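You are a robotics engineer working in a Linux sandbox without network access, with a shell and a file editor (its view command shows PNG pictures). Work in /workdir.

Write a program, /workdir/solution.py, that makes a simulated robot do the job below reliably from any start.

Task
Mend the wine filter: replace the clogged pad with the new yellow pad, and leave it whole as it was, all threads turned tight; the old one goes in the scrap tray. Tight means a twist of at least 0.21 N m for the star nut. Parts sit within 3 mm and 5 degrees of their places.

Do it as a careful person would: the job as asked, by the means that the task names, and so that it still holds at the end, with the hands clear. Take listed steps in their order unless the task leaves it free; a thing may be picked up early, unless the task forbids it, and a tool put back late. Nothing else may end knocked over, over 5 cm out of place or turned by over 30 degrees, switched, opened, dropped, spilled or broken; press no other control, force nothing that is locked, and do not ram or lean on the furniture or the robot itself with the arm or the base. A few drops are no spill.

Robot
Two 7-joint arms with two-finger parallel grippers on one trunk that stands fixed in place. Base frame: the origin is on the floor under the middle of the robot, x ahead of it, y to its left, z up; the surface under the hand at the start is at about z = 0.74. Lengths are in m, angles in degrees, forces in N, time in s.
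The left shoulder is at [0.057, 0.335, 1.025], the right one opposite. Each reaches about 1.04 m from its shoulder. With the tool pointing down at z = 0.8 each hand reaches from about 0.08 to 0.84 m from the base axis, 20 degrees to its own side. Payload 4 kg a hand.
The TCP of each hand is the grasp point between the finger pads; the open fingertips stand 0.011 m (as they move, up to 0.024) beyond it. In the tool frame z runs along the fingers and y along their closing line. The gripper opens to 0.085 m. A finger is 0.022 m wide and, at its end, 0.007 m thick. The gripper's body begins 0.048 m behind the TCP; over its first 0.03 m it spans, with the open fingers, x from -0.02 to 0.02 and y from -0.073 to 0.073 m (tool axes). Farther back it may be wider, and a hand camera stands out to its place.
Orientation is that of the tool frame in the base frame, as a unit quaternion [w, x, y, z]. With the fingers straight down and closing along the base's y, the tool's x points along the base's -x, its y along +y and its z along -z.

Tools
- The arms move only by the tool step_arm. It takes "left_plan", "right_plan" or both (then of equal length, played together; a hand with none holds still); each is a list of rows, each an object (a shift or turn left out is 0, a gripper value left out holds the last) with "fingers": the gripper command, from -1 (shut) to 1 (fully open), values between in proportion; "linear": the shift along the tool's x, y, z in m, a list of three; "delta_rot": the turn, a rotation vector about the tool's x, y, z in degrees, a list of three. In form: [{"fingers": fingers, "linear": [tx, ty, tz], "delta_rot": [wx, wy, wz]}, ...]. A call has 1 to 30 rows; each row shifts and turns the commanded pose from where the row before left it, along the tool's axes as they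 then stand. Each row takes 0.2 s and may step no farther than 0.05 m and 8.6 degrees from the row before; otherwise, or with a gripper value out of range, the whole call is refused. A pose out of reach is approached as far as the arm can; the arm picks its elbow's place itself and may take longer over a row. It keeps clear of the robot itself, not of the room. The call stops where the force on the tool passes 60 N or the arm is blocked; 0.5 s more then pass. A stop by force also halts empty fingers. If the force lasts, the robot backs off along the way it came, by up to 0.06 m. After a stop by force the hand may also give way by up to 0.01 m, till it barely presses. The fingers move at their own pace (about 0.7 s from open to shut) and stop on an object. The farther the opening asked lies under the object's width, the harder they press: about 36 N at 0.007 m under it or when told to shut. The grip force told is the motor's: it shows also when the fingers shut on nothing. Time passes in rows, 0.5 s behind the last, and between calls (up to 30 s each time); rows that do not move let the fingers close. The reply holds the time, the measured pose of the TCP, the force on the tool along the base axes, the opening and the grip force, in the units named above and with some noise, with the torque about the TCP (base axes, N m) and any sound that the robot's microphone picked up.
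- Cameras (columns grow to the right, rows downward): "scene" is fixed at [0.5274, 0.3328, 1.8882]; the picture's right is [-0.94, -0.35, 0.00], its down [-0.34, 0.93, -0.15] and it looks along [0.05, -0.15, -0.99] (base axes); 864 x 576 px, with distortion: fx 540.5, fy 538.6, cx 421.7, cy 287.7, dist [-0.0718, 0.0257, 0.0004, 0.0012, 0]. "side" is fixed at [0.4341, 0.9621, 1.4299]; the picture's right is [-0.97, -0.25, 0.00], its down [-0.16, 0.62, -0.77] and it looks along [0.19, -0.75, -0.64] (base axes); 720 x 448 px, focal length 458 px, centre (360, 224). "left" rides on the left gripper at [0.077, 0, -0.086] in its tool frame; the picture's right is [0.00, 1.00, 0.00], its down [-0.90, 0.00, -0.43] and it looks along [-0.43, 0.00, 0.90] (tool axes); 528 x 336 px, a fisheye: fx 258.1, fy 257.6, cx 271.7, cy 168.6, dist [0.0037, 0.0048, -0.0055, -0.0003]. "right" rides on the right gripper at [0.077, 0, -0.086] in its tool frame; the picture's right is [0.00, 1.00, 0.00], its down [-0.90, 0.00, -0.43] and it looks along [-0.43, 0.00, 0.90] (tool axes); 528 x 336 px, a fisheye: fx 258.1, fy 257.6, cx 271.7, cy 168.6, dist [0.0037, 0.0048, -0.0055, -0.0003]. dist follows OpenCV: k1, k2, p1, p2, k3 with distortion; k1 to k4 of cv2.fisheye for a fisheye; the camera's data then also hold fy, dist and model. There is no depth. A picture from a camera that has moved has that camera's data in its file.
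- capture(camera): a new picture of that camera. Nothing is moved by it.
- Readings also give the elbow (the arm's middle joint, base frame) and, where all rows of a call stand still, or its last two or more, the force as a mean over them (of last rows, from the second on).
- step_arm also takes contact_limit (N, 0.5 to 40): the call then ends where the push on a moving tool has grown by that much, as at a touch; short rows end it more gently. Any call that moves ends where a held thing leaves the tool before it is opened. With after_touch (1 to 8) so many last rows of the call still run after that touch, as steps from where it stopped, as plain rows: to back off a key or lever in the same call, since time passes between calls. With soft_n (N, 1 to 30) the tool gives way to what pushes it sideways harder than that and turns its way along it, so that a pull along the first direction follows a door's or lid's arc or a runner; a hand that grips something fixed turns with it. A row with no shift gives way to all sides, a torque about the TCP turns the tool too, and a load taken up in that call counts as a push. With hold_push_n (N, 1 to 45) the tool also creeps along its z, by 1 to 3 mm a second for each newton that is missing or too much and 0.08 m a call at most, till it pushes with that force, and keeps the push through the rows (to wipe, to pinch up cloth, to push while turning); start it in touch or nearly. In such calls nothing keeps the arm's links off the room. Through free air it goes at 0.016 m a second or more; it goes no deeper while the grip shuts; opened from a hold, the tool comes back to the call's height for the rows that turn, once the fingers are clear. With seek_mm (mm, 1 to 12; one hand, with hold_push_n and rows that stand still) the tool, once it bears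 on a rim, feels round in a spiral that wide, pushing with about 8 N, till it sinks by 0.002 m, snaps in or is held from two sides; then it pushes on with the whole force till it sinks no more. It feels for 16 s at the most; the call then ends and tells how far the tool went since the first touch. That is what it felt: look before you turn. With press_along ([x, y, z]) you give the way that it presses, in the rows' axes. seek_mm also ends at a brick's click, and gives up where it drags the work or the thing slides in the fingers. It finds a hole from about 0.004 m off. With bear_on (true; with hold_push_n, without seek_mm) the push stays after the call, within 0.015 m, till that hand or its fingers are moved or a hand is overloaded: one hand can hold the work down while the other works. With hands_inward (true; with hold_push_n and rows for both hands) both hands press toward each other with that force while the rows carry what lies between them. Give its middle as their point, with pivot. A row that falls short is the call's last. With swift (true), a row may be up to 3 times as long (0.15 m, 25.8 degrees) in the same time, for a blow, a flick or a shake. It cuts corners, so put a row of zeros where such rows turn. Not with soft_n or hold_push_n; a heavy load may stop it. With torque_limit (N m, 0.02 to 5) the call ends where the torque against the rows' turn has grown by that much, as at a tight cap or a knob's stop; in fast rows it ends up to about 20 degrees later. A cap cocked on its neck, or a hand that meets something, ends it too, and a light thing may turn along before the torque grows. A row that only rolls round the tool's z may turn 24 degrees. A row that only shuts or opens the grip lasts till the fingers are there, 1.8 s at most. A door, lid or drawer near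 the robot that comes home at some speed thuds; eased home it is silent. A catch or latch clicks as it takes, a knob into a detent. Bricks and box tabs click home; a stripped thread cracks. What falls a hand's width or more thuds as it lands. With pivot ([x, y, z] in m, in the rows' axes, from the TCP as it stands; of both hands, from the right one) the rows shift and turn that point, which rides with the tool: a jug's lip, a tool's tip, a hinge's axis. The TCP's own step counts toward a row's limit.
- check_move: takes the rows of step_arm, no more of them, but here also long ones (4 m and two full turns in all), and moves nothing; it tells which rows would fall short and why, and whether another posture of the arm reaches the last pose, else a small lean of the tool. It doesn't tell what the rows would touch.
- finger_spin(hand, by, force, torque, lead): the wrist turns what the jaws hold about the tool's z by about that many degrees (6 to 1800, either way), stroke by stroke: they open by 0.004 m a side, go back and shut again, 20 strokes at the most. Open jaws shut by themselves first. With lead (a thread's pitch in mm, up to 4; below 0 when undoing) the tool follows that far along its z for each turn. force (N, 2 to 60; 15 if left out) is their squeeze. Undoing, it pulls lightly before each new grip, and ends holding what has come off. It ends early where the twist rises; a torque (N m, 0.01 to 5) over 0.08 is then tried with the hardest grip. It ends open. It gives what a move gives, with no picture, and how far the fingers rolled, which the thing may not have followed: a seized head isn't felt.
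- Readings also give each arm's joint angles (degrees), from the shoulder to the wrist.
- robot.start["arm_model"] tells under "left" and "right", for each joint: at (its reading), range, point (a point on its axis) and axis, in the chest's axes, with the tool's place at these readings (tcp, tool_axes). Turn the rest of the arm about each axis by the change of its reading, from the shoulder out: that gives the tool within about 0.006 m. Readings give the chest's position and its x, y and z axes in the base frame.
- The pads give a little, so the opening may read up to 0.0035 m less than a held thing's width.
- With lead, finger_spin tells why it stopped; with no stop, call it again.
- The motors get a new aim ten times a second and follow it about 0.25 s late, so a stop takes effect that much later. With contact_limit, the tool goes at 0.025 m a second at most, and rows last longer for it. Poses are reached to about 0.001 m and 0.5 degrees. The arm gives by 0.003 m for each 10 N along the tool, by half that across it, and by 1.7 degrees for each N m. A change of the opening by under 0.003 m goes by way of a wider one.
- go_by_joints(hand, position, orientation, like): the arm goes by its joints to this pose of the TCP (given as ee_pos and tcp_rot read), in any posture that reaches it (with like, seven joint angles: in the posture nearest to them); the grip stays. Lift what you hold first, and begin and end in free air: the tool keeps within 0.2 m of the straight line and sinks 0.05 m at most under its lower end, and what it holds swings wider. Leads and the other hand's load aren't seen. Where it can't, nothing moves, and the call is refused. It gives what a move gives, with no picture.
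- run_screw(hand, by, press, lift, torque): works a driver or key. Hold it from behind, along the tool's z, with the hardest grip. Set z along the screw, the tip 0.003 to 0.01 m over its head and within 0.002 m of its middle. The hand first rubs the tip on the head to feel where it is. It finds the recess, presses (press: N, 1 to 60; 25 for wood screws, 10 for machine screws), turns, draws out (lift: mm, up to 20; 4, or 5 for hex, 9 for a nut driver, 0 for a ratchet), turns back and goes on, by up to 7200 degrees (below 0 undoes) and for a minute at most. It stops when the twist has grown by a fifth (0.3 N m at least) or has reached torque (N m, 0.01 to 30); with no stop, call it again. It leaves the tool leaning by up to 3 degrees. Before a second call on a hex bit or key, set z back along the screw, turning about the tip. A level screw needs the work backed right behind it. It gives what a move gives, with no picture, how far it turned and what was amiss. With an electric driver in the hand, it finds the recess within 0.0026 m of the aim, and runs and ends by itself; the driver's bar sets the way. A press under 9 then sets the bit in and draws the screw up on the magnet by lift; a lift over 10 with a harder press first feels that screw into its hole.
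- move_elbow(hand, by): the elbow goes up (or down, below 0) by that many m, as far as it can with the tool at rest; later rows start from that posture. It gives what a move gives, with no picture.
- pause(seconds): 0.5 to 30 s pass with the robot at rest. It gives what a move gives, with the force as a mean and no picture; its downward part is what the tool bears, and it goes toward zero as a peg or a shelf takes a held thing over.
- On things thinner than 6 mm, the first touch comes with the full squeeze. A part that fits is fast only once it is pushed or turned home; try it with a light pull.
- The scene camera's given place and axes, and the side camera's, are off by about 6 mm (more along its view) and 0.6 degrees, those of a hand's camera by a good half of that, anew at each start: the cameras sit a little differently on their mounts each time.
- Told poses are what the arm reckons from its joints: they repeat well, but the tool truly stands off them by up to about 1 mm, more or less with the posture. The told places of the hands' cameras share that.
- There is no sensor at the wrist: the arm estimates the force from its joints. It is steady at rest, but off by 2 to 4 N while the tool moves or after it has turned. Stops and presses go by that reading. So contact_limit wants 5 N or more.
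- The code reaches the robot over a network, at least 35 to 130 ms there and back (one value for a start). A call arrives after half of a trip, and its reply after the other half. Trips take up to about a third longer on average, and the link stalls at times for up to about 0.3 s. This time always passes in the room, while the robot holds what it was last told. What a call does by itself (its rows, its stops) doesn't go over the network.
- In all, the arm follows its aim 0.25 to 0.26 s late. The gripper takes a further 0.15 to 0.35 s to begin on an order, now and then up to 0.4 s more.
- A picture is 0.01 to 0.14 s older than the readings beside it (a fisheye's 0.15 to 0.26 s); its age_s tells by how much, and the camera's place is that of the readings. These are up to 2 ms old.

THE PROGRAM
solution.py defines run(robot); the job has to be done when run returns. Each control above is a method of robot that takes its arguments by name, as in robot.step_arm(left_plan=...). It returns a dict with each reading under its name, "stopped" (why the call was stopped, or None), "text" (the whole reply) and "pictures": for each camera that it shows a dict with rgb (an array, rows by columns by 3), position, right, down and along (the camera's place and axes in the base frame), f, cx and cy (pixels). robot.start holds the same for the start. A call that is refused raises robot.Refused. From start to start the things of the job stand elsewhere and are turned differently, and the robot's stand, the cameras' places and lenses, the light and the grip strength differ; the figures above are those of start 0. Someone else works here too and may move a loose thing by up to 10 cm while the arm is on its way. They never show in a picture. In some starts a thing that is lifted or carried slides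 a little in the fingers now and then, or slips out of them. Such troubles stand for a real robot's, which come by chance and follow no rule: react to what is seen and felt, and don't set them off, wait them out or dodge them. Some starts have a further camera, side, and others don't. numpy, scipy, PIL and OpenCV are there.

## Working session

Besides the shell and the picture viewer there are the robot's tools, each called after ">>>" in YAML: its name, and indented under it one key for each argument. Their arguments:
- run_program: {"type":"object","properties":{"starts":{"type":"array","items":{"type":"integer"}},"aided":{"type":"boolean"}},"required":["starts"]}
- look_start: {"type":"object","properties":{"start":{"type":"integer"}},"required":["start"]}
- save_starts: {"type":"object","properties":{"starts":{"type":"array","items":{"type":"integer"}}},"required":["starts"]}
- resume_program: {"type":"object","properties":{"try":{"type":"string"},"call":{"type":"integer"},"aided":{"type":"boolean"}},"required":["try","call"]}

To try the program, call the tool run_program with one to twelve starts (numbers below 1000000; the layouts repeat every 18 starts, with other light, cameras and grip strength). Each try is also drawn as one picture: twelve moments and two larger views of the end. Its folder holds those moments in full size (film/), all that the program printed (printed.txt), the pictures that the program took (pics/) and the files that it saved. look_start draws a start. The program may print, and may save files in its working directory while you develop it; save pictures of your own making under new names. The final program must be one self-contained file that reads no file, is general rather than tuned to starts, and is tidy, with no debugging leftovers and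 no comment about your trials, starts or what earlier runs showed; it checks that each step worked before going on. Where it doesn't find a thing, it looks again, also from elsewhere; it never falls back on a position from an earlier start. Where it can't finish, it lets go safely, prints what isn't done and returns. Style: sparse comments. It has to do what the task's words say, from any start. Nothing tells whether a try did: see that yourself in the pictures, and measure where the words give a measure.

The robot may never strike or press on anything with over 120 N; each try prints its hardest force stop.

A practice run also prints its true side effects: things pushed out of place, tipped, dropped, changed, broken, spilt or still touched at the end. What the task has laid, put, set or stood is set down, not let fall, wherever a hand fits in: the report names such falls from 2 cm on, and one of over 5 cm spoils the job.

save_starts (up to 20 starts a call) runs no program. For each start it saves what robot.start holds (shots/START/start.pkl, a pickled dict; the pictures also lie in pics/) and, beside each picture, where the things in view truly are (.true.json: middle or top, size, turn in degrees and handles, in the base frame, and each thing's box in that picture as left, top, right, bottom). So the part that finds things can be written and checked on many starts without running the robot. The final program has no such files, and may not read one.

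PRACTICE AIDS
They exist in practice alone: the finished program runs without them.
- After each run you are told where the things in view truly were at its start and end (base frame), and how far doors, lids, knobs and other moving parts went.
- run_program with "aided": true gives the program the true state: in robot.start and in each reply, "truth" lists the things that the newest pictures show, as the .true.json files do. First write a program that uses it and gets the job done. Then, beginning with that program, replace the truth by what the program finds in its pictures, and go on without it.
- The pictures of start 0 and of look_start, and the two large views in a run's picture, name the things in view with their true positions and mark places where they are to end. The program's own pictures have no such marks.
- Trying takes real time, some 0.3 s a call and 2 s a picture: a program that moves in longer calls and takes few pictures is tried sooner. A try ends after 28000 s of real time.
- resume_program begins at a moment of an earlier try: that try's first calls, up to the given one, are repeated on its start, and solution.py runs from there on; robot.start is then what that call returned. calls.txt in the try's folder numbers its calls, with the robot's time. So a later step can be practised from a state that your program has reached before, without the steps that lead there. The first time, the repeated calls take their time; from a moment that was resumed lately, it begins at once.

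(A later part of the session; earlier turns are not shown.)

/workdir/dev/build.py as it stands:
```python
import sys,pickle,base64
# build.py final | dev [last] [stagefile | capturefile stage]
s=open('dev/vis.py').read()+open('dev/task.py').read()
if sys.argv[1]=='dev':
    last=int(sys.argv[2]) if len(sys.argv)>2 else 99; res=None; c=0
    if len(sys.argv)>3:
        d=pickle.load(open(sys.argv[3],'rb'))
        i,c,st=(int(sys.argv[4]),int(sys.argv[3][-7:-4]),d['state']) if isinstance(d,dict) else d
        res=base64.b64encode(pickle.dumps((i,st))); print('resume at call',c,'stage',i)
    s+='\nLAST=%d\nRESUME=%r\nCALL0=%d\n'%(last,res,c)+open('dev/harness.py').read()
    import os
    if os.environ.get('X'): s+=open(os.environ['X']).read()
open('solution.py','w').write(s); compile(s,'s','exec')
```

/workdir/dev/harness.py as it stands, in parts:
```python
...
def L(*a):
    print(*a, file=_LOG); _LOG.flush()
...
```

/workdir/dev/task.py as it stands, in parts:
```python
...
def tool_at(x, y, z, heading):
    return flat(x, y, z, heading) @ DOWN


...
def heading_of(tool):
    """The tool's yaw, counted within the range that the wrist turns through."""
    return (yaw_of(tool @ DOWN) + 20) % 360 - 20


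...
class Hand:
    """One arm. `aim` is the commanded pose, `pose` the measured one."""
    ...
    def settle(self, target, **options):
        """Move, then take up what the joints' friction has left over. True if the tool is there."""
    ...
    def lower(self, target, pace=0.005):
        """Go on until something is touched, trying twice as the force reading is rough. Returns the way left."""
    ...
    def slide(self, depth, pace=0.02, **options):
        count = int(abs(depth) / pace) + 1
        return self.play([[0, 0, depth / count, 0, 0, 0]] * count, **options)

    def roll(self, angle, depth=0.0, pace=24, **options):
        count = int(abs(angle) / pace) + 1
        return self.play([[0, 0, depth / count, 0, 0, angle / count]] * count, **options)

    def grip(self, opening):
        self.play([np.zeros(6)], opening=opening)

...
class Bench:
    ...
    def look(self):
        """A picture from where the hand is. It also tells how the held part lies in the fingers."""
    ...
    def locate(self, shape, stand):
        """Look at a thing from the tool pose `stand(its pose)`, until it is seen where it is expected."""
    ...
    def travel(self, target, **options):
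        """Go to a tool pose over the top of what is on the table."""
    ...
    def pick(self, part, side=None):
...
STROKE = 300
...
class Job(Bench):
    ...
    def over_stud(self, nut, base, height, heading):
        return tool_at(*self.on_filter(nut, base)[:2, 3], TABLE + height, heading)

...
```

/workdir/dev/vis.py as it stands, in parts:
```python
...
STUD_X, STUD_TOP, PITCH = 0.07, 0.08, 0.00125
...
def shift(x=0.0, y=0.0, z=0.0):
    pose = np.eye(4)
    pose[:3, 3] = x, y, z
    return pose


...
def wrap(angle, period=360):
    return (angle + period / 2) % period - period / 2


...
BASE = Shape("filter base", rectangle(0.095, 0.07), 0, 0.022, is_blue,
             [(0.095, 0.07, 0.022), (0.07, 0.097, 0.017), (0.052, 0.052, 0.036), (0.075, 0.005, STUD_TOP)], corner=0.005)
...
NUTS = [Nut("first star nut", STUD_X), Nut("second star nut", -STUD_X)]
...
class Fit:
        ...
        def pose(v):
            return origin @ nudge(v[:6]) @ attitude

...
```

```bash
cd /workdir && grep -E ">>|\['" runs/017_start16/log.txt | cut -c1-200
```

```text
   >> step 105 from 0.0 loaded 105.0 open 102.0 T 0.31 0.27 0.02 diff 0.25 plate -96.0 -96.0 w 28.5 [0.618, 0.256, 0.821] [0.6171, 0.2546, 0.8385] [0.6171, 0.2546, 0.8385]
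   >> step 15 from 102.0 loaded 117.0 open 112.0 T 0.35 0.45 0.18 diff 0.27 plate -96.0 -96.0 w 28.9 [0.618, 0.256, 0.821] [0.6173, 0.2554, 0.8393] [0.6179, 0.2556, 0.8395]
   >> step 15 from 112.0 loaded 125.0 open 117.0 T 0.29 0.25 0.10 diff 0.15 plate -97.0 -97.0 w 28.9 [0.618, 0.256, 0.821] [0.618, 0.2555, 0.8379] [0.6181, 0.2558, 0.8388]
   >> step 20 from 117.0 loaded 137.0 open 128.0 T 0.16 0.39 0.38 diff 0.01 plate -97.0 -97.0 w 28.9 [0.618, 0.257, 0.821] [0.6177, 0.2558, 0.8377] [0.6175, 0.2563, 0.837]
   >> step 25 from 128.0 loaded 152.0 open 135.0 T 0.19 0.33 0.20 diff 0.13 plate -97.0 -97.0 w 28.9 [0.618, 0.258, 0.821] [0.6172, 0.2571, 0.8376] [0.6171, 0.2574, 0.8368]
   >> step 30 from 135.0 loaded 164.0 open 151.0 T 0.34 0.53 0.14 diff 0.39 plate -97.0 -97.0 w 28.9 [0.618, 0.259, 0.821] [0.6176, 0.2582, 0.8369] [0.6181, 0.2578, 0.8393]
   >> step 35 from 151.0 loaded 184.0 open 167.0 T 0.14 0.28 0.32 diff -0.04 plate -98.0 -98.0 w 30.0 [0.62, 0.26, 0.821] [0.6183, 0.2599, 0.8375] [0.6184, 0.26, 0.8373]
   >> step 40 from 167.0 loaded 178.0 open 166.0 T 0.39 0.25 0.23 diff 0.02 plate -99.0 -99.0 w 32.9 [0.622, 0.261, 0.821] [0.6203, 0.2606, 0.8359] [0.6205, 0.2607, 0.8354]
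   >> step 45 from 166.0 loaded 208.0 open 195.0 T 0.35 0.24 0.21 diff 0.03 plate -101.0 -101.0 w 28.9 [0.624, 0.263, 0.821] [0.6218, 0.263, 0.835] [0.6215, 0.2629, 0.8353]
   >> step -20 from 195.0 loaded 154.0 open 147.0 T 0.50 0.42 0.15 diff 0.27 plate -101.0 -101.0 w 32.6 [0.624, 0.264, 0.821] [0.6244, 0.2633, 0.8362] [0.6242, 0.2634, 0.8389]
   >> step -25 from 147.0 loaded 122.0 open 123.0 T 0.20 0.22 0.17 diff 0.05 plate -101.0 -101.0 w 28.5 [0.624, 0.264, 0.821] [0.6239, 0.2636, 0.8383] [0.6241, 0.2644, 0.8392]
   >> step -25 from 123.0 loaded 99.0 open 101.0 T 0.26 0.16 0.19 diff -0.03 plate -100.0 -100.0 w 28.5 [0.624, 0.264, 0.821] [0.6237, 0.264, 0.8386] [0.6239, 0.2642, 0.8389]
   >> step -25 from 101.0 loaded 76.0 open 76.0 T 0.20 0.20 0.11 diff 0.09 plate -100.0 -100.0 w 28.5 [0.624, 0.264, 0.821] [0.6239, 0.2642, 0.8392] [0.6239, 0.2642, 0.8392]
   >> step -25 from 76.0 loaded 51.0 open 51.0 T 0.16 0.17 0.25 diff -0.08 plate -100.0 -100.0 w 28.5 [0.624, 0.264, 0.821] [0.6239, 0.2638, 0.8397] [0.624, 0.2642, 0.8394]
   >> step -25 from 51.0 loaded 26.0 open 26.0 T 0.27 0.23 0.20 diff 0.03 plate -100.0 -100.0 w 28.5 [0.624, 0.264, 0.821] [0.6239, 0.264, 0.8389] [0.6239, 0.264, 0.8389]
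   >> step 25 from 26.0 loaded 51.0 open 51.0 T 0.14 0.14 0.16 diff -0.02 plate -100.0 -100.0 w 28.5 [0.624, 0.264, 0.821] [0.6234, 0.2635, 0.8388] [0.6243, 0.2637, 0.839]
   >> step 25 from 51.0 loaded 76.0 open 76.0 T 0.24 0.24 0.25 diff -0.01 plate -100.0 -100.0 w 28.5 [0.624, 0.264, 0.821] [0.6234, 0.2636, 0.8381] [0.6242, 0.2638, 0.8388]
   >> step 25 from 76.0 loaded 101.0 open 105.0 T 0.20 0.26 0.19 diff 0.07 plate -100.0 -100.0 w 28.5 [0.624, 0.264, 0.821] [0.6239, 0.2633, 0.8389] [0.6238, 0.2632, 0.8388]
   >> step 30 from 105.0 loaded 135.0 open 129.0 T 0.17 0.03 0.34 diff -0.31 plate -100.0 -100.0 w 28.5 [0.624, 0.264, 0.821] [0.624, 0.2634, 0.8381] [0.624, 0.2635, 0.839]
   >> step 35 from 129.0 loaded 163.0 open 156.0 T 0.16 0.26 0.20 diff 0.06 plate -100.0 -100.0 w 28.9 [0.624, 0.265, 0.821] [0.6236, 0.2644, 0.8367] [0.624, 0.2644, 0.8387]
```

```bash
cd /workdir && cat > dev/x1.py <<'E'

def tr(job, k):
    t=job.robot.pause(seconds=0.5); job.robot.capture(camera='left'); T=_TRUTH[0]
    b=[x for x in T if x['name']=='red filter plate'][0]; hd=[x for x in T if x['name']=='filter head'][0]
    nu=min([x for x in T if x['name']=='star nut'], key=lambda x: np.linalg.norm(np.array(x['centre'][:2])-job.hand.pose[:2,3]))
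    return nu, (job.zero[k] - (nu['yaw']-b['yaw'])) % 360, t['left_wrist_torque'][2], (b['yaw'],b['centre'],hd['tilt'],hd['foot_top_z']), t['left_ee_pos']
def turn_by(self, k, steps):
    hand=self.hand
    self.travel(self.over_stud(NUTS[k], self.where[BASE], 0.14, 190), opening=0.045)
    n,a,_,_,_=tr(self,k)
    for step in steps:
        h=190+wrap(n['yaw']-190,60)
        hand.settle(tool_at(*n['centre'][:2], 0.839, h)); hand.grip(0); ts=[]
        for i in range(3):
            hand.roll(step/3, pace=6); ts.append(hand.tz)
        n,a1,t1,y1,p=tr(self,k); w=hand.opening
        hand.grip(0.045); n,a2,t2,y2,p2=tr(self,k)
        L('   >> nut',k,'step',step,'from',a,'loaded',a1,'open',a2,'T',np.round(ts,2),'%.2f %.2f'%(t1,t2),y2,'w %.1f'%(w*1e3),p); a=a2
    hand.slide(-0.04)
_note=Hand.note
def note(self, r):
    _note(self, r); self.tz=r['left_wrist_torque'][2]
Hand.note=note
def exp(self, nut):
    hand=self.hand; self.zero=[-22,0]
    hand.slide(-0.04)
    turn_by(self,0,[75])
    nut=NUTS[1]
    self.locate(BASE, self.over_filter)
    self.pick(nut)
    base = self.where[BASE]
    level = nut.seat + nut.hold[2, 3]
    self.travel(self.over_stud(nut, base, level + 0.022, 250))
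    hand.roll(-160 - hand.wrist)
    self.look()
    heading = heading_of(hand.aim)
    offset = np.linalg.inv(shift(*self.in_hand[:2, 3]))
    hand.settle(self.over_stud(nut, base, level + 0.016, heading) @ offset)
    hand.lower(self.over_stud(nut, base, level + 0.005, heading) @ offset, pace=0.002)
    self.held = None
    self.stack.add(nut)
    for stroke in range(7):
        if stroke: hand.roll(-STROKE); hand.grip(0.02)
        hand.roll(STROKE, PITCH * STROKE / 360)
        hand.grip(0.041)
    n,a,_,_,_=tr(self,1); self.zero[1]=-a; L('zero',a,n)
    hand.slide(-0.04)
    turn_by(self,1,[75,24])
    turn_by(self,0,[24,24])
    turn_by(self,1,[24,24])
    turn_by(self,0,[24,24,24])
    turn_by(self,1,[24,24,24])
Job.screw_on=exp
E
X=dev/x1.py python3 dev/build.py dev 11 runs/013_start16/c382.pkl 11
```

```text
resume at call 382 stage 11
```

>>> resume_program:
  try: "013_start16"
  call: 382
  aided: true

```text
start 16: the program ran to its end; ended at 936 s after 213 calls; force stops 0; side effects: none; picture: runs/018_start16/film.png
truly, at the start (base frame, m): filter base middle [0.596, 0.187, 0.78], turned -96.0 degrees; yellow pad middle [0.569, 0.474, 0.764], turned -87.0 degrees; red filter plate middle [0.61, 0.186, 0.786], turned -96.0 degrees; white pad middle [0.61, 0.186, 0.794], turned -96.0 degrees; filter head middle [0.61, 0.186, 0.832], turned -96.0 degrees; star nut middle [0.618, 0.256, 0.821], turned -96.0 degrees; star nut middle [0.602, 0.116, 0.821], turned -96.0 degrees; clogged pad middle [0.61, 0.186, 0.778], turned -96.0 degrees; scrap top [0.625, -0.152, 0.744], turned -68.0 degrees; scrap tray middle [0.625, -0.152, 0.751], turned -68.0 degrees
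truly, at the end (base frame, m): filter base middle [0.596, 0.187, 0.78], turned -96.0 degrees; yellow pad middle [0.611, 0.186, 0.778], turned -97.0 degrees; red filter plate middle [0.611, 0.187, 0.786], turned -96.0 degrees; white pad middle [0.611, 0.187, 0.794], turned -96.0 degrees; filter head middle [0.611, 0.186, 0.832], turned -96.0 degrees; star nut middle [0.618, 0.256, 0.821], turned 124.0 degrees; star nut middle [0.602, 0.116, 0.821], turned 65.0 degrees; clogged pad middle [0.628, -0.155, 0.746], turned -68.0 degrees; scrap top [0.626, -0.154, 0.744], turned -68.0 degrees; scrap tray middle [0.626, -0.154, 0.751], turned -68.0 degrees; muslin middle [0.4, -0.533, 0.759], its own corners [[0.305, -0.573, 0.741], [0.348, -0.5, 0.741], [0.453, -0.508, 0.741], [0.394, -0.604, 0.742]], 23% lying open; wine filter leaflet middle [0.942, 0.139, 0.873], turned -84.0 degrees; blue glass cloth middle [0.576, -0.557, 0.76], its own corners [[0.573, -0.56, 0.741], [0.62, -0.44, 0.758], [0.628, -0.485, 0.771], [0.477, -0.613, 0.741]], 22% lying open; pad board middle [0.644, 0.478, 0.751], turned -87.0 degrees
END 643.5130364894867
```

```bash
cd /workdir && grep -E ">>|zero|\['" runs/018_start16/log.txt | cut -c1-220
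```

```text
   >> nut 0 step 75 from 0.0 loaded 75.0 open 75.0 T [0.18 0.25 0.27] 0.08 0.15 (-96.0, [0.611, 0.187, 0.786], 0, [0.796, 0.869]) w 28.5 [0.6175, 0.2541, 0.8385]
zero 80.0 {'name': 'star nut', 'centre': [0.602, 0.116, 0.821], 'size': [0.033, 0.029, 0.026], 'yaw': -176.0, 'tilt': 0, 'foot_top_z': [0.808, 0.834]}
   >> nut 1 step 75 from 0.0 loaded 75.0 open 75.0 T [-0.08 -0.02  0.02] -0.29 -0.28 (-96.0, [0.611, 0.187, 0.786], 0, [0.796, 0.869]) w 28.5 [0.6017, 0.1159, 0.8384]
   >> nut 1 step 24 from 75.0 loaded 97.0 open 98.0 T [0.06 0.27 0.47] 0.37 -0.11 (-96.0, [0.611, 0.187, 0.786], 0, [0.796, 0.869]) w 28.9 [0.602, 0.1161, 0.8387]
   >> nut 0 step 24 from 75.0 loaded 97.0 open 97.0 T [-0.04  0.29  0.42] 0.21 -0.10 (-96.0, [0.611, 0.187, 0.786], 0, [0.796, 0.869]) w 28.9 [0.6178, 0.2549, 0.8389]
   >> nut 0 step 24 from 97.0 loaded 116.0 open 116.0 T [0.6  0.42 0.9 ] 0.18 -0.29 (-96.0, [0.611, 0.187, 0.786], 0, [0.796, 0.869]) w 29.6 [0.6186, 0.2553, 0.8383]
   >> nut 1 step 24 from 98.0 loaded 114.0 open 114.0 T [0.46 0.97 0.59] 0.29 -0.27 (-96.0, [0.611, 0.187, 0.786], 0, [0.796, 0.869]) w 30.3 [0.6018, 0.1162, 0.8389]
   >> nut 1 step 24 from 114.0 loaded 116.0 open 116.0 T [0.81 0.45 0.44] -0.12 -0.16 (-96.0, [0.611, 0.187, 0.786], 0, [0.796, 0.869]) w 32.6 [0.6024, 0.116, 0.839]
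   >> nut 0 step 24 from 116.0 loaded 117.0 open 117.0 T [0.75 0.72 0.45] 0.35 -0.20 (-96.0, [0.611, 0.187, 0.786], 0, [0.796, 0.869]) w 32.6 [0.6183, 0.2547, 0.8382]
   >> nut 0 step 24 from 117.0 loaded 118.0 open 118.0 T [0.76 0.6  0.45] -0.21 -0.20 (-96.0, [0.611, 0.187, 0.786], 0, [0.796, 0.869]) w 32.6 [0.6187, 0.2549, 0.8386]
   >> nut 0 step 24 from 118.0 loaded 118.0 open 118.0 T [0.79 0.51 0.39] 0.00 -0.12 (-96.0, [0.611, 0.187, 0.786], 0, [0.796, 0.869]) w 32.6 [0.6179, 0.2551, 0.8383]
   >> nut 1 step 24 from 116.0 loaded 117.0 open 117.0 T [0.74 0.61 0.29] 0.42 -0.15 (-96.0, [0.611, 0.187, 0.786], 0, [0.796, 0.869]) w 32.6 [0.6018, 0.1161, 0.8384]
   >> nut 1 step 24 from 117.0 loaded 118.0 open 118.0 T [0.68 0.64 0.54] 0.21 -0.14 (-96.0, [0.611, 0.187, 0.786], 0, [0.796, 0.869]) w 32.6 [0.6022, 0.1161, 0.8384]
   >> nut 1 step 24 from 118.0 loaded 119.0 open 119.0 T [0.51 0.58 0.35] -0.07 -0.03 (-96.0, [0.611, 0.187, 0.786], 0, [0.796, 0.869]) w 32.6 [0.6014, 0.1164, 0.8379]
```

```bash
cd /workdir && awk '/^STAGE 3/,0' runs/013_start4/log.txt | grep -v "capture\|rest<" | cut -c1-210 | head -42; echo; awk '/^STAGE 10/,0' runs/013_start7/log.txt | grep -v "capture\|rest<" | cut -c1-210 | head -90
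```

```text
STAGE 3 take off the head at call 123
  #124 move<travel<pick t300/474 (680.2 144.5 926.8|148.57 t0.1) j7 33 F[0.4 0.8 1.5] T0.03 w41.3/0  
    spot filter head (658.2 157.1 796.0|58.99 t0.0) n99 sh1.00 exp (658.4 157.5 796.0|58.94 t0.0) [([0.657, 0.158, 0.832], -121.0, 0)]
  #127 move<travel<take t302/477 (658.1 157.2 886.7|148.53 t0.1) j7 39 F[-0.6  1.3  0. ] T0.03 w44.3/0  
  #128 move<settle<take t302/477 (658.1 157.4 887.1|148.53 t0.1) j7 39 F[0.8 1.7 0.1] T0.03 w44.3/0  
  #129 move<settle<take t303/478 (658.0 157.3 886.9|149.04 t0.1) j7 38 F[-0.7  2.1  1.9] T0.00 w44.3/0  
  #130 move<lower<take t306/480 (658.2 156.5 841.4|149.15 t0.1) j7 40 F[ 2.  -1.9 -0.6] T0.02 w44.3/0  
  #131 grip<take<pick t307/483 (658.5 156.9 842.1|149.04 t0.1) j7 40 F[-0.8 -3.2 -0.5] T-0.01 w30.0/36  
  #132 move<take<pick t309/485 (658.7 155.9 877.7|149.04 t0.2) j7 38 F[ 1.4 -2.1 -1.7] T-0.05 w23.2/2  
  #134 move<travel<survey t312/489 (658.3 155.5 989.8|149.04 t0.1) j7 33 F[ 1.1  1.8 -4.8] T-0.07 w10.0/36  
    spot filter head (619.3 -75.8 808.1|83.20 t1.4) n69 sh0.67 exp False [([0.657, 0.157, 0.944], -121.0, 1)]
  #137 move<travel<locate t317/496 (605.9 -52.9 937.7|173.01 t1.2) j7 -14 F[ 1.  -2.7 -5.3] T-0.02 w10.0/36  
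    spot filter head (657.2 156.2 785.0|58.82 t0.6) n78 sh0.64 exp (619.3 -75.8 808.1|83.20 t1.4) [([0.604, -0.051, 0.893], -98.0, 1)]
  #140 move<travel<locate t322/503 (678.6 142.1 915.1|149.04 t0.8) j7 34 F[ 0.8 -1.7 -7.1] T-0.02 w10.0/35  
    spot filter head False exp (657.2 156.2 785.0|58.82 t0.6) [([0.677, 0.144, 0.87], -121.0, 2)]
  #143 move<travel<survey t325/508 (658.1 155.4 988.8|149.04 t0.3) j7 33 F[-0.1 -1.5 -4.6] T0.06 w10.0/36  
    spot filter head (615.9 -78.0 799.0|82.53 t9.1) n80 sh0.73 exp False [([0.657, 0.157, 0.944], -121.0, 1)]
  #146 move<travel<locate t330/516 (575.9 -33.4 924.2|172.94 t9.2) j7 -13 F[ 1.5 -2.7 -4.8] T-0.12 w10.0/36  
    spot filter head (658.6 155.2 787.8|57.52 t2.7) n60 sh0.69 exp (615.9 -78.0 799.0|82.53 t9.1) [([0.568, -0.03, 0.88], -98.0, 8)]
  #149 move<travel<locate t334/522 (678.6 139.8 918.7|147.45 t2.5) j7 35 F[ 0.2 -1.  -4.8] T0.03 w10.0/36  
    spot filter head False exp (658.6 155.2 787.8|57.52 t2.7) [([0.679, 0.142, 0.873], -123.0, 4)]
  #152 move<travel<survey t338/527 (658.8 153.8 989.9|147.73 t0.2) j7 34 F[ 0.  -0.3 -4.3] T0.01 w10.0/35  
    spot filter head (618.2 -75.0 805.3|81.87 t4.9) n70 sh0.64 exp False [([0.657, 0.155, 0.944], -123.0, 2)]
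  #155 move<travel<locate t342/535 (593.4 -45.9 934.2|172.07 t4.8) j7 -13 F[ 0.1 -3.3 -6.4] T-0.07 w10.0/36  
    spot filter head (659.1 154.7 789.0|57.63 t3.3) n75 sh0.62 exp (618.2 -75.0 805.3|81.87 t4.9) [([0.59, -0.042, 0.89], -99.0, 4)]
  #158 move<travel<locate t346/541 (677.9 138.7 920.9|147.44 t3.0) j7 36 F[ 0.2 -1.5 -4.8] T0.05 w10.0/36  
    spot filter head (631.7 -39.9 801.1|83.97 t1.2) n62 sh0.68 exp (659.1 154.7 789.0|57.63 t3.3) [([0.678, 0.142, 0.874], -125.0, 2)]
Traceback (most recent call last):
  File "solution.py", line 1299, in run
    try: job.carry_out(step)
         ~~~~~~~~~~~~~^^^^^^
  File "solution.py", line 1217, in carry_out
    return step()
  File "solution.py", line 1202, in <lambda>
    ("take off the head", lambda: self.park(HEAD)),
                                  ~~~~~~~~~^^^^^^
  File "solution.py", line 1008, in park
    self.put_aside(part, goal)
    ~~~~~~~~~~~~~~^^^^^^^^^^^^
  File "solution.py", line 994, in put_aside
    self.pick(part, None if part is self.lost else side)
    ~~~~~~~~~^^^^^^^^^^^^^^^^^^^^^^^^^^^^^^^^^^^^^^^^^^^

STAGE 10 fit the head at call 273
  #274 move<travel<locate t476/653 (376.1 139.2 872.1|-179.89 t0.4) j7 9 F[ 1.8  2.2 -1.7] T-0.12 w41.5/0  
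    spot filter head (353.3 139.5 740.0|90.28 t0.0) n99 sh1.00 exp (352.1 139.6 740.0|90.00 t0.0) [([0.353, 0.14, 0.776], -89.0, 0)]
  #277 move<travel<take t479/656 (351.9 140.1 831.5|-179.77 t0.0) j7 14 F[ 4.6  4.2 -1.4] T-0.05 w43.9/0  
  #278 move<settle<take t480/657 (352.0 140.1 831.6|-179.77 t0.0) j7 14 F[ 4.7  4.  -1.3] T-0.03 w43.9/0  
  #279 move<settle<take t480/657 (353.7 139.4 831.8|-179.77 t0.0) j7 14 F[ 2.3  3.8 -0.9] T-0.10 w43.9/0  
  #280 move<lower<take t483/659 (353.2 139.1 786.4|-179.77 t0.0) j7 20 F[-0.8 -0.8  0.7] T-0.16 w43.9/0  
  #281 grip<take<pick t485/661 (353.1 139.3 786.5|-179.66 t0.1) j7 20 F[-1.3  0.3 -0.2] T-0.20 w30.0/35  
  #282 move<take<pick t486/663 (353.6 138.6 811.5|-179.77 t0.1) j7 17 F[ 0.3 -1.9  1.2] T-0.18 w17.3/2  
  #284 move<travel<survey t489/666 (398.7 139.4 990.4|-179.66 t0.2) j7 -0 F[-0.4 -1.  -3. ] T-0.17 w13.9/35  
    spot filter head False exp False [([0.398, 0.139, 0.955], -89.0, 1)]
  #287 move<travel<survey t492/673 (429.9 199.0 990.1|-179.77 t0.0) j7 8 F[ 0.3 -2.  -4.7] T-0.15 w13.9/34  
    spot filter head False exp False [([0.429, 0.2, 0.955], -90.0, 1)]
  #290 move<travel<survey t498/681 (449.9 49.0 989.9|90.00 t0.2) j7 72 F[-1.  -0.6 -4.5] T-0.27 w13.9/35  
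    spot filter head False exp False [([0.45, 0.051, 0.955], -179.0, 1)]
  #293 move<travel<survey t504/691 (579.5 148.9 990.4|179.66 t0.1) j7 7 F[ 1.4 -1.3 -3.2] T-0.11 w13.9/34  
    spot filter head False exp False [([0.579, 0.15, 0.955], -89.0, 1)]
  #296 move<travel<survey t509/699 (429.0 -100.8 989.7|170.02 t0.2) j7 -14 F[ 0.2 -1.3 -5.3] T-0.05 w10.0/35  
    spot filter head (598.8 127.4 776.9|57.56 t10.6) n50 sh0.69 exp False [([0.429, -0.1, 0.95], -99.0, 0)]
  #299 move<travel<locate t513/709 (611.7 109.7 909.8|146.58 t10.3) j7 33 F[-0.1 -2.6 -3.4] T-0.08 w10.0/35  
    spot filter head False exp (598.8 127.4 776.9|57.56 t10.6) [([0.617, 0.114, 0.87], -121.0, 9)]
  #302 move<travel<survey t517/717 (598.3 127.3 990.5|146.65 t0.3) j7 34 F[ 0.1 -1.3 -3.9] T-0.03 w10.0/35  
    spot filter head False exp False [([0.597, 0.128, 0.95], -122.0, 1)]
  #305 move<travel<survey t521/724 (579.9 149.4 990.1|179.66 t0.4) j7 7 F[ 0.  -1.6 -5.8] T-0.10 w10.0/35  
    spot filter head False exp False [([0.579, 0.149, 0.95], -88.0, 1)]
  #308 move<travel<survey t526/733 (449.7 49.8 989.5|90.16 t0.1) j7 72 F[ 0.  -0.5 -5.8] T-0.23 w10.0/35  
    spot filter head False exp False [([0.449, 0.051, 0.95], -178.0, 1)]
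  #311 move<travel<survey t532/744 (429.6 199.3 990.0|180.00 t0.0) j7 9 F[-0.9 -0.9 -4.9] T-0.15 w10.0/35  
    spot filter head False exp False [([0.429, 0.199, 0.95], -88.0, 1)]
  #314 move<travel<survey t537/753 (679.6 299.4 989.7|179.89 t0.1) j7 16 F[ 0.2  1.  -5. ] T-0.04 w10.0/35  
    spot filter head False exp False [([0.678, 0.3, 0.95], -88.0, 1)]
  #317 move<travel<survey t542/762 (499.1 349.3 990.1|-109.95 t0.3) j7 -29 F[-0.4 -1.7 -5.6] T-0.29 w10.0/35  
    spot filter head (850.5 172.6 746.2|76.71 t4.3) n79 sh0.65 exp False [([0.5, 0.348, 0.949], -16.0, 1)]
  #320 move<travel<locate t552/776 (696.6 214.6 889.3|10.52 t3.7) j7 166 F[-1.9 -2.8 -3.7] T-0.01 w10.0/35  
  #321 move<travel<locate t554/778 (716.3 202.0 879.1|-13.39 t4.2) j7 176 F[-3.7 -4.9 -2.7] T-0.34 w10.0/35  
    spot filter head (712.1 199.5 801.9|79.90 t3.3) n93 sh0.97 exp (850.5 172.6 746.2|76.71 t4.3) [([0.714, 0.2, 0.838], 80.0, 4)]
  #324 move<travel<locate t561/792 (708.1 202.1 931.8|169.51 t3.3) j7 0 F[-0.3 -1.2 -4.8] T-0.18 w10.0/34  
    spot filter head False exp (712.1 199.5 801.9|79.90 t3.3) [([0.704, 0.201, 0.891], -97.0, 4)]
  #327 move<travel<survey t564/798 (679.0 198.8 989.1|169.67 t0.2) j7 -1 F[-0.1  0.3 -5.8] T-0.13 w10.0/34  
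    spot filter head False exp False [([0.678, 0.199, 0.949], -96.0, 1)]
  #330 move<travel<survey t568/805 (679.6 299.1 990.5|179.77 t0.1) j7 -1 F[ 0.4  0.1 -4.4] T-0.09 w10.0/35  
    spot filter head False exp False [([0.678, 0.299, 0.949], -86.0, 1)]
  #333 move<travel<survey t573/812 (579.9 150.3 990.6|179.66 t0.1) j7 -17 F[-0.6 -0.3 -3.6] T-0.12 w10.0/35  
    spot filter head False exp False [([0.578, 0.15, 0.949], -86.0, 1)]
  #336 move<travel<survey t579/820 (500.0 350.0 989.7|-110.36 t0.1) j7 -59 F[-1.6 -0.7 -5.1] T-0.07 w10.0/35  
    spot filter head False exp False [([0.5, 0.348, 0.949], -16.0, 0)]
  #339 move<travel<survey t584/830 (429.9 199.2 989.2|179.89 t0.1) j7 -18 F[ 1.9 -0.8 -5.1] T-0.27 w10.0/35  
    spot filter head False exp False [([0.428, 0.199, 0.948], -86.0, 1)]
  #342 move<travel<survey t588/839 (600.5 469.0 988.9|179.89 t0.2) j7 18 F[ 1.   0.2 -4.6] T-0.10 w10.0/35  
    spot filter head (590.7 109.7 774.0|57.57 t16.2) n63 sh0.60 exp False [([0.594, 0.469, 0.948], -86.0, 1)]
  #345 move<travel<locate t594/847 (612.8 122.5 912.6|150.07 t15.8) j7 21 F[-0.2 -0.5 -2.6] T-0.08 w0.0/28 stopped in row 10 (left hand): the held thing left the tool; the commanded pose is now the measured one
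  #346 move<travel<locate t594/848 (615.3 111.7 906.0|149.26 t15.7) j7 21 F[ 0.  -0.6 -2.2] T-0.19 w0.0/28  
    spot filter head False exp (590.7 109.7 774.0|57.57 t16.2) [([0.482, 0.184, 0.776], -120.0, 0)]
  #349 move<travel<survey t598/852 (591.2 111.7 989.8|149.73 t0.4) j7 8 F[ 2.6  0.3 -0.9] T0.02 w0.0/28  
    spot filter head (483.4 185.4 740.0|59.54 t0.0) n84 sh0.99 exp False [([0.482, 0.184, 0.776], -120.0, 0)]
  #352 move<travel<locate t602/857 (504.9 174.1 871.1|149.73 t0.4) j7 10 F[ 1.2 -1.1 -1.2] T-0.04 w0.0/28  
    spot filter head (483.1 183.9 740.0|59.47 t0.0) n103 sh1.00 exp (483.4 185.4 740.0|59.54 t0.0) [([0.482, 0.184, 0.776], -120.0, 0)]
  #355 move<travel<take t605/862 (483.4 186.0 831.1|149.62 t0.5) j7 10 F[ 0.6  0.3 -0.3] T-0.17 w43.9/0  
  #356 move<settle<take t606/863 (483.5 185.9 831.1|149.62 t0.5) j7 10 F[ 0.9 -0.1  0. ] T-0.13 w43.9/0  
  #357 move<settle<take t607/863 (483.2 184.3 831.1|149.62 t0.3) j7 11 F[ 0.9 -1.7 -0.4] T-0.21 w43.9/0  
  #358 move<lower<take t610/865 (483.6 184.2 785.9|149.62 t0.2) j7 10 F[-1.9  1.5  1.8] T0.07 w43.7/0  
  #359 grip<take<pick t611/866 (483.8 184.2 786.0|149.62 t0.3) j7 10 F[1.  2.1 1.1] T0.15 w30.0/34  
  #360 move<take<pick t614/870 (483.6 184.5 878.5|149.62 t0.3) j7 10 F[ 0.3  1.3 -3.2] T-0.25 w30.0/35  
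    refit filter head [ 0.73  1.03  0.31  0.41  0.15 -0.33] n73 sh0.89  (483.2 184.5 832.3|59.30 t0.1) [([0.482, 0.185, 0.869], -120.0, 0)]
  #363 move<travel<locate t617/875 (586.3 123.0 881.5|151.62 t0.5) j7 7 F[ 0.9 -0.6  1.9] T0.06 w0.0/25  
  #364 move<travel<survey t618/878 (587.1 123.7 916.3|151.62 t1.3) j7 7 F[-1.   2.   4.3] T-0.02 w0.0/28 stopped in row 3 (left hand): the held thing left the tool; the commanded pose is now the measured one ['
  #365 move<travel<survey t619/878 (585.4 124.4 985.1|151.18 t0.5) j7 7 F[0.2 0.4 1.9] T0.21 w0.0/28  
    spot filter head (572.3 130.8 795.0|60.92 t0.5) n121 sh0.99 exp False [([0.572, 0.131, 0.832], -119.0, 0)]
  #368 move<travel<locate t623/884 (592.7 119.0 920.7|150.68 t0.4) j7 7 F[0.5 1.9 2.9] T0.17 w0.0/28  
    spot filter head (572.3 130.6 795.0|60.78 t0.5) n100 sh0.98 exp (572.3 130.8 795.0|60.92 t0.5) [([0.572, 0.131, 0.832], -119.0, 0)]
  #371 move<travel<take t627/889 (570.4 130.0 880.0|150.68 t0.5) j7 7 F[-0.4  0.9  2. ] T0.26 w43.9/0  
  #372 move<settle<take t628/890 (570.3 130.0 879.9|150.68 t0.5) j7 7 F[-0.6  0.8  2.6] T0.22 w43.9/0  
  #373 move<settle<take t628/890 (571.7 130.3 883.7|150.68 t0.5) j7 7 F[-2.3  0.8  1.1] T0.10 w43.9/0  
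  #374 move<settle<take t629/891 (571.5 130.5 884.6|150.70 t0.3) j7 7 F[-1.8  1.   1. ] T-0.10 w43.9/0  
  #375 move<lower<take t632/893 (571.7 130.8 839.7|150.70 t0.3) j7 7 F[-1.4  0.6  1.1] T0.29 w43.7/0  
  #376 grip<take<pick t634/896 (572.1 130.5 840.7|150.67 t0.7) j7 7 F[ 1.2 -0.8  2.2] T0.18 w30.0/35  
  #377 move<take<pick t636/899 (571.4 131.0 878.5|150.67 t0.6) j7 7 F[ 1.  -0.2 -3.9] T0.03 w30.0/35  
    refit filter head [-0.06  0.36  0.28  0.29 -0.12  0.1 ] n9 sh0.11 KEPT (571.7 130.3 832.5|60.81 t0.6) [([0.572, 0.131, 0.847], -119.0, 0)]
  #380 move<travel<locate t638/902 (583.6 124.4 880.3|150.68 t0.2) j7 7 F[-0.9  2.3 -5.3] T0.05 w30.0/35  
    refit filter head [ -3.82   8.52 -10.04  10.52  -5.42  -2.29] n49 sh0.60  (574.7 124.3 824.1|57.89 t11.6) [([0.581, 0.126, 0.849], -119.0, 19)]
    spot filter base (595.6 118.1 740.0|61.00 t0.0) n67 sh1.00 exp (594.6 118.1 740.0|60.82 t0.0) [([0.583, 0.125, 0.78], -119.0, 0)]
  #383 move<travel<fit_on_studs t640/907 (595.6 128.3 887.9|154.36 t11.5) j7 12 F[-2.9  0.7 -4.8] T0.25 w30.0/34  
  #384 move<settle<fit_on_studs t641/908 (597.0 127.5 882.6|154.25 t12.0) j7 12 F[-2.3  0.2 -0.4] T0.31 w29.5/35  
  #385 move<settle<fit_on_studs t642/910 (597.2 127.4 882.4|154.25 t12.0) j7 12 F[-3.1  0.7  1.3] T0.27 w29.5/35  
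  #386 move<settle<fit_on_studs t643/911 (597.9 126.9 882.0|154.15 t12.1) j7 12 F[-3.4  1.3  4.6] T0.27 w29.5/35  
  #387 move<fit_on_studs t644/913 (599.2 126.0 881.0|153.92 t12.1) j7 12 F[ 0.5 -1.5 -3.5] T0.34 w29.3/35 stopped in row 4 (left hand): the force on the tool changed by as much as was asked; the commanded pose 
    refit filter head [ -3.82   8.52 -10.04  10.52  -5.42  -2.29] n37 sh0.46 KEPT (596.2 117.4 825.4|60.61 t0.3) [([0.597, 0.125, 0.852], -107.0, 21)]
  #390 slide<fit_on_studs t647/919 (596.5 131.4 904.8|153.40 t11.7) j7 13 F[ 0.1 -1.8 -5.2] T-0.01 w29.3/35  
  #391 move<travel<locate t648/920 (590.4 132.2 888.6|153.29 t11.7) j7 13 F[ 1.8 -0.5 -4.8] T-0.03 w29.3/35  
    refit filter head [ -3.82   8.52 -10.04  10.52  -5.42  -2.29] n15 sh0.19 KEPT (587.9 122.5 832.0|60.54 t0.3) [([0.588, 0.13, 0.858], -107.0, 21)]
```

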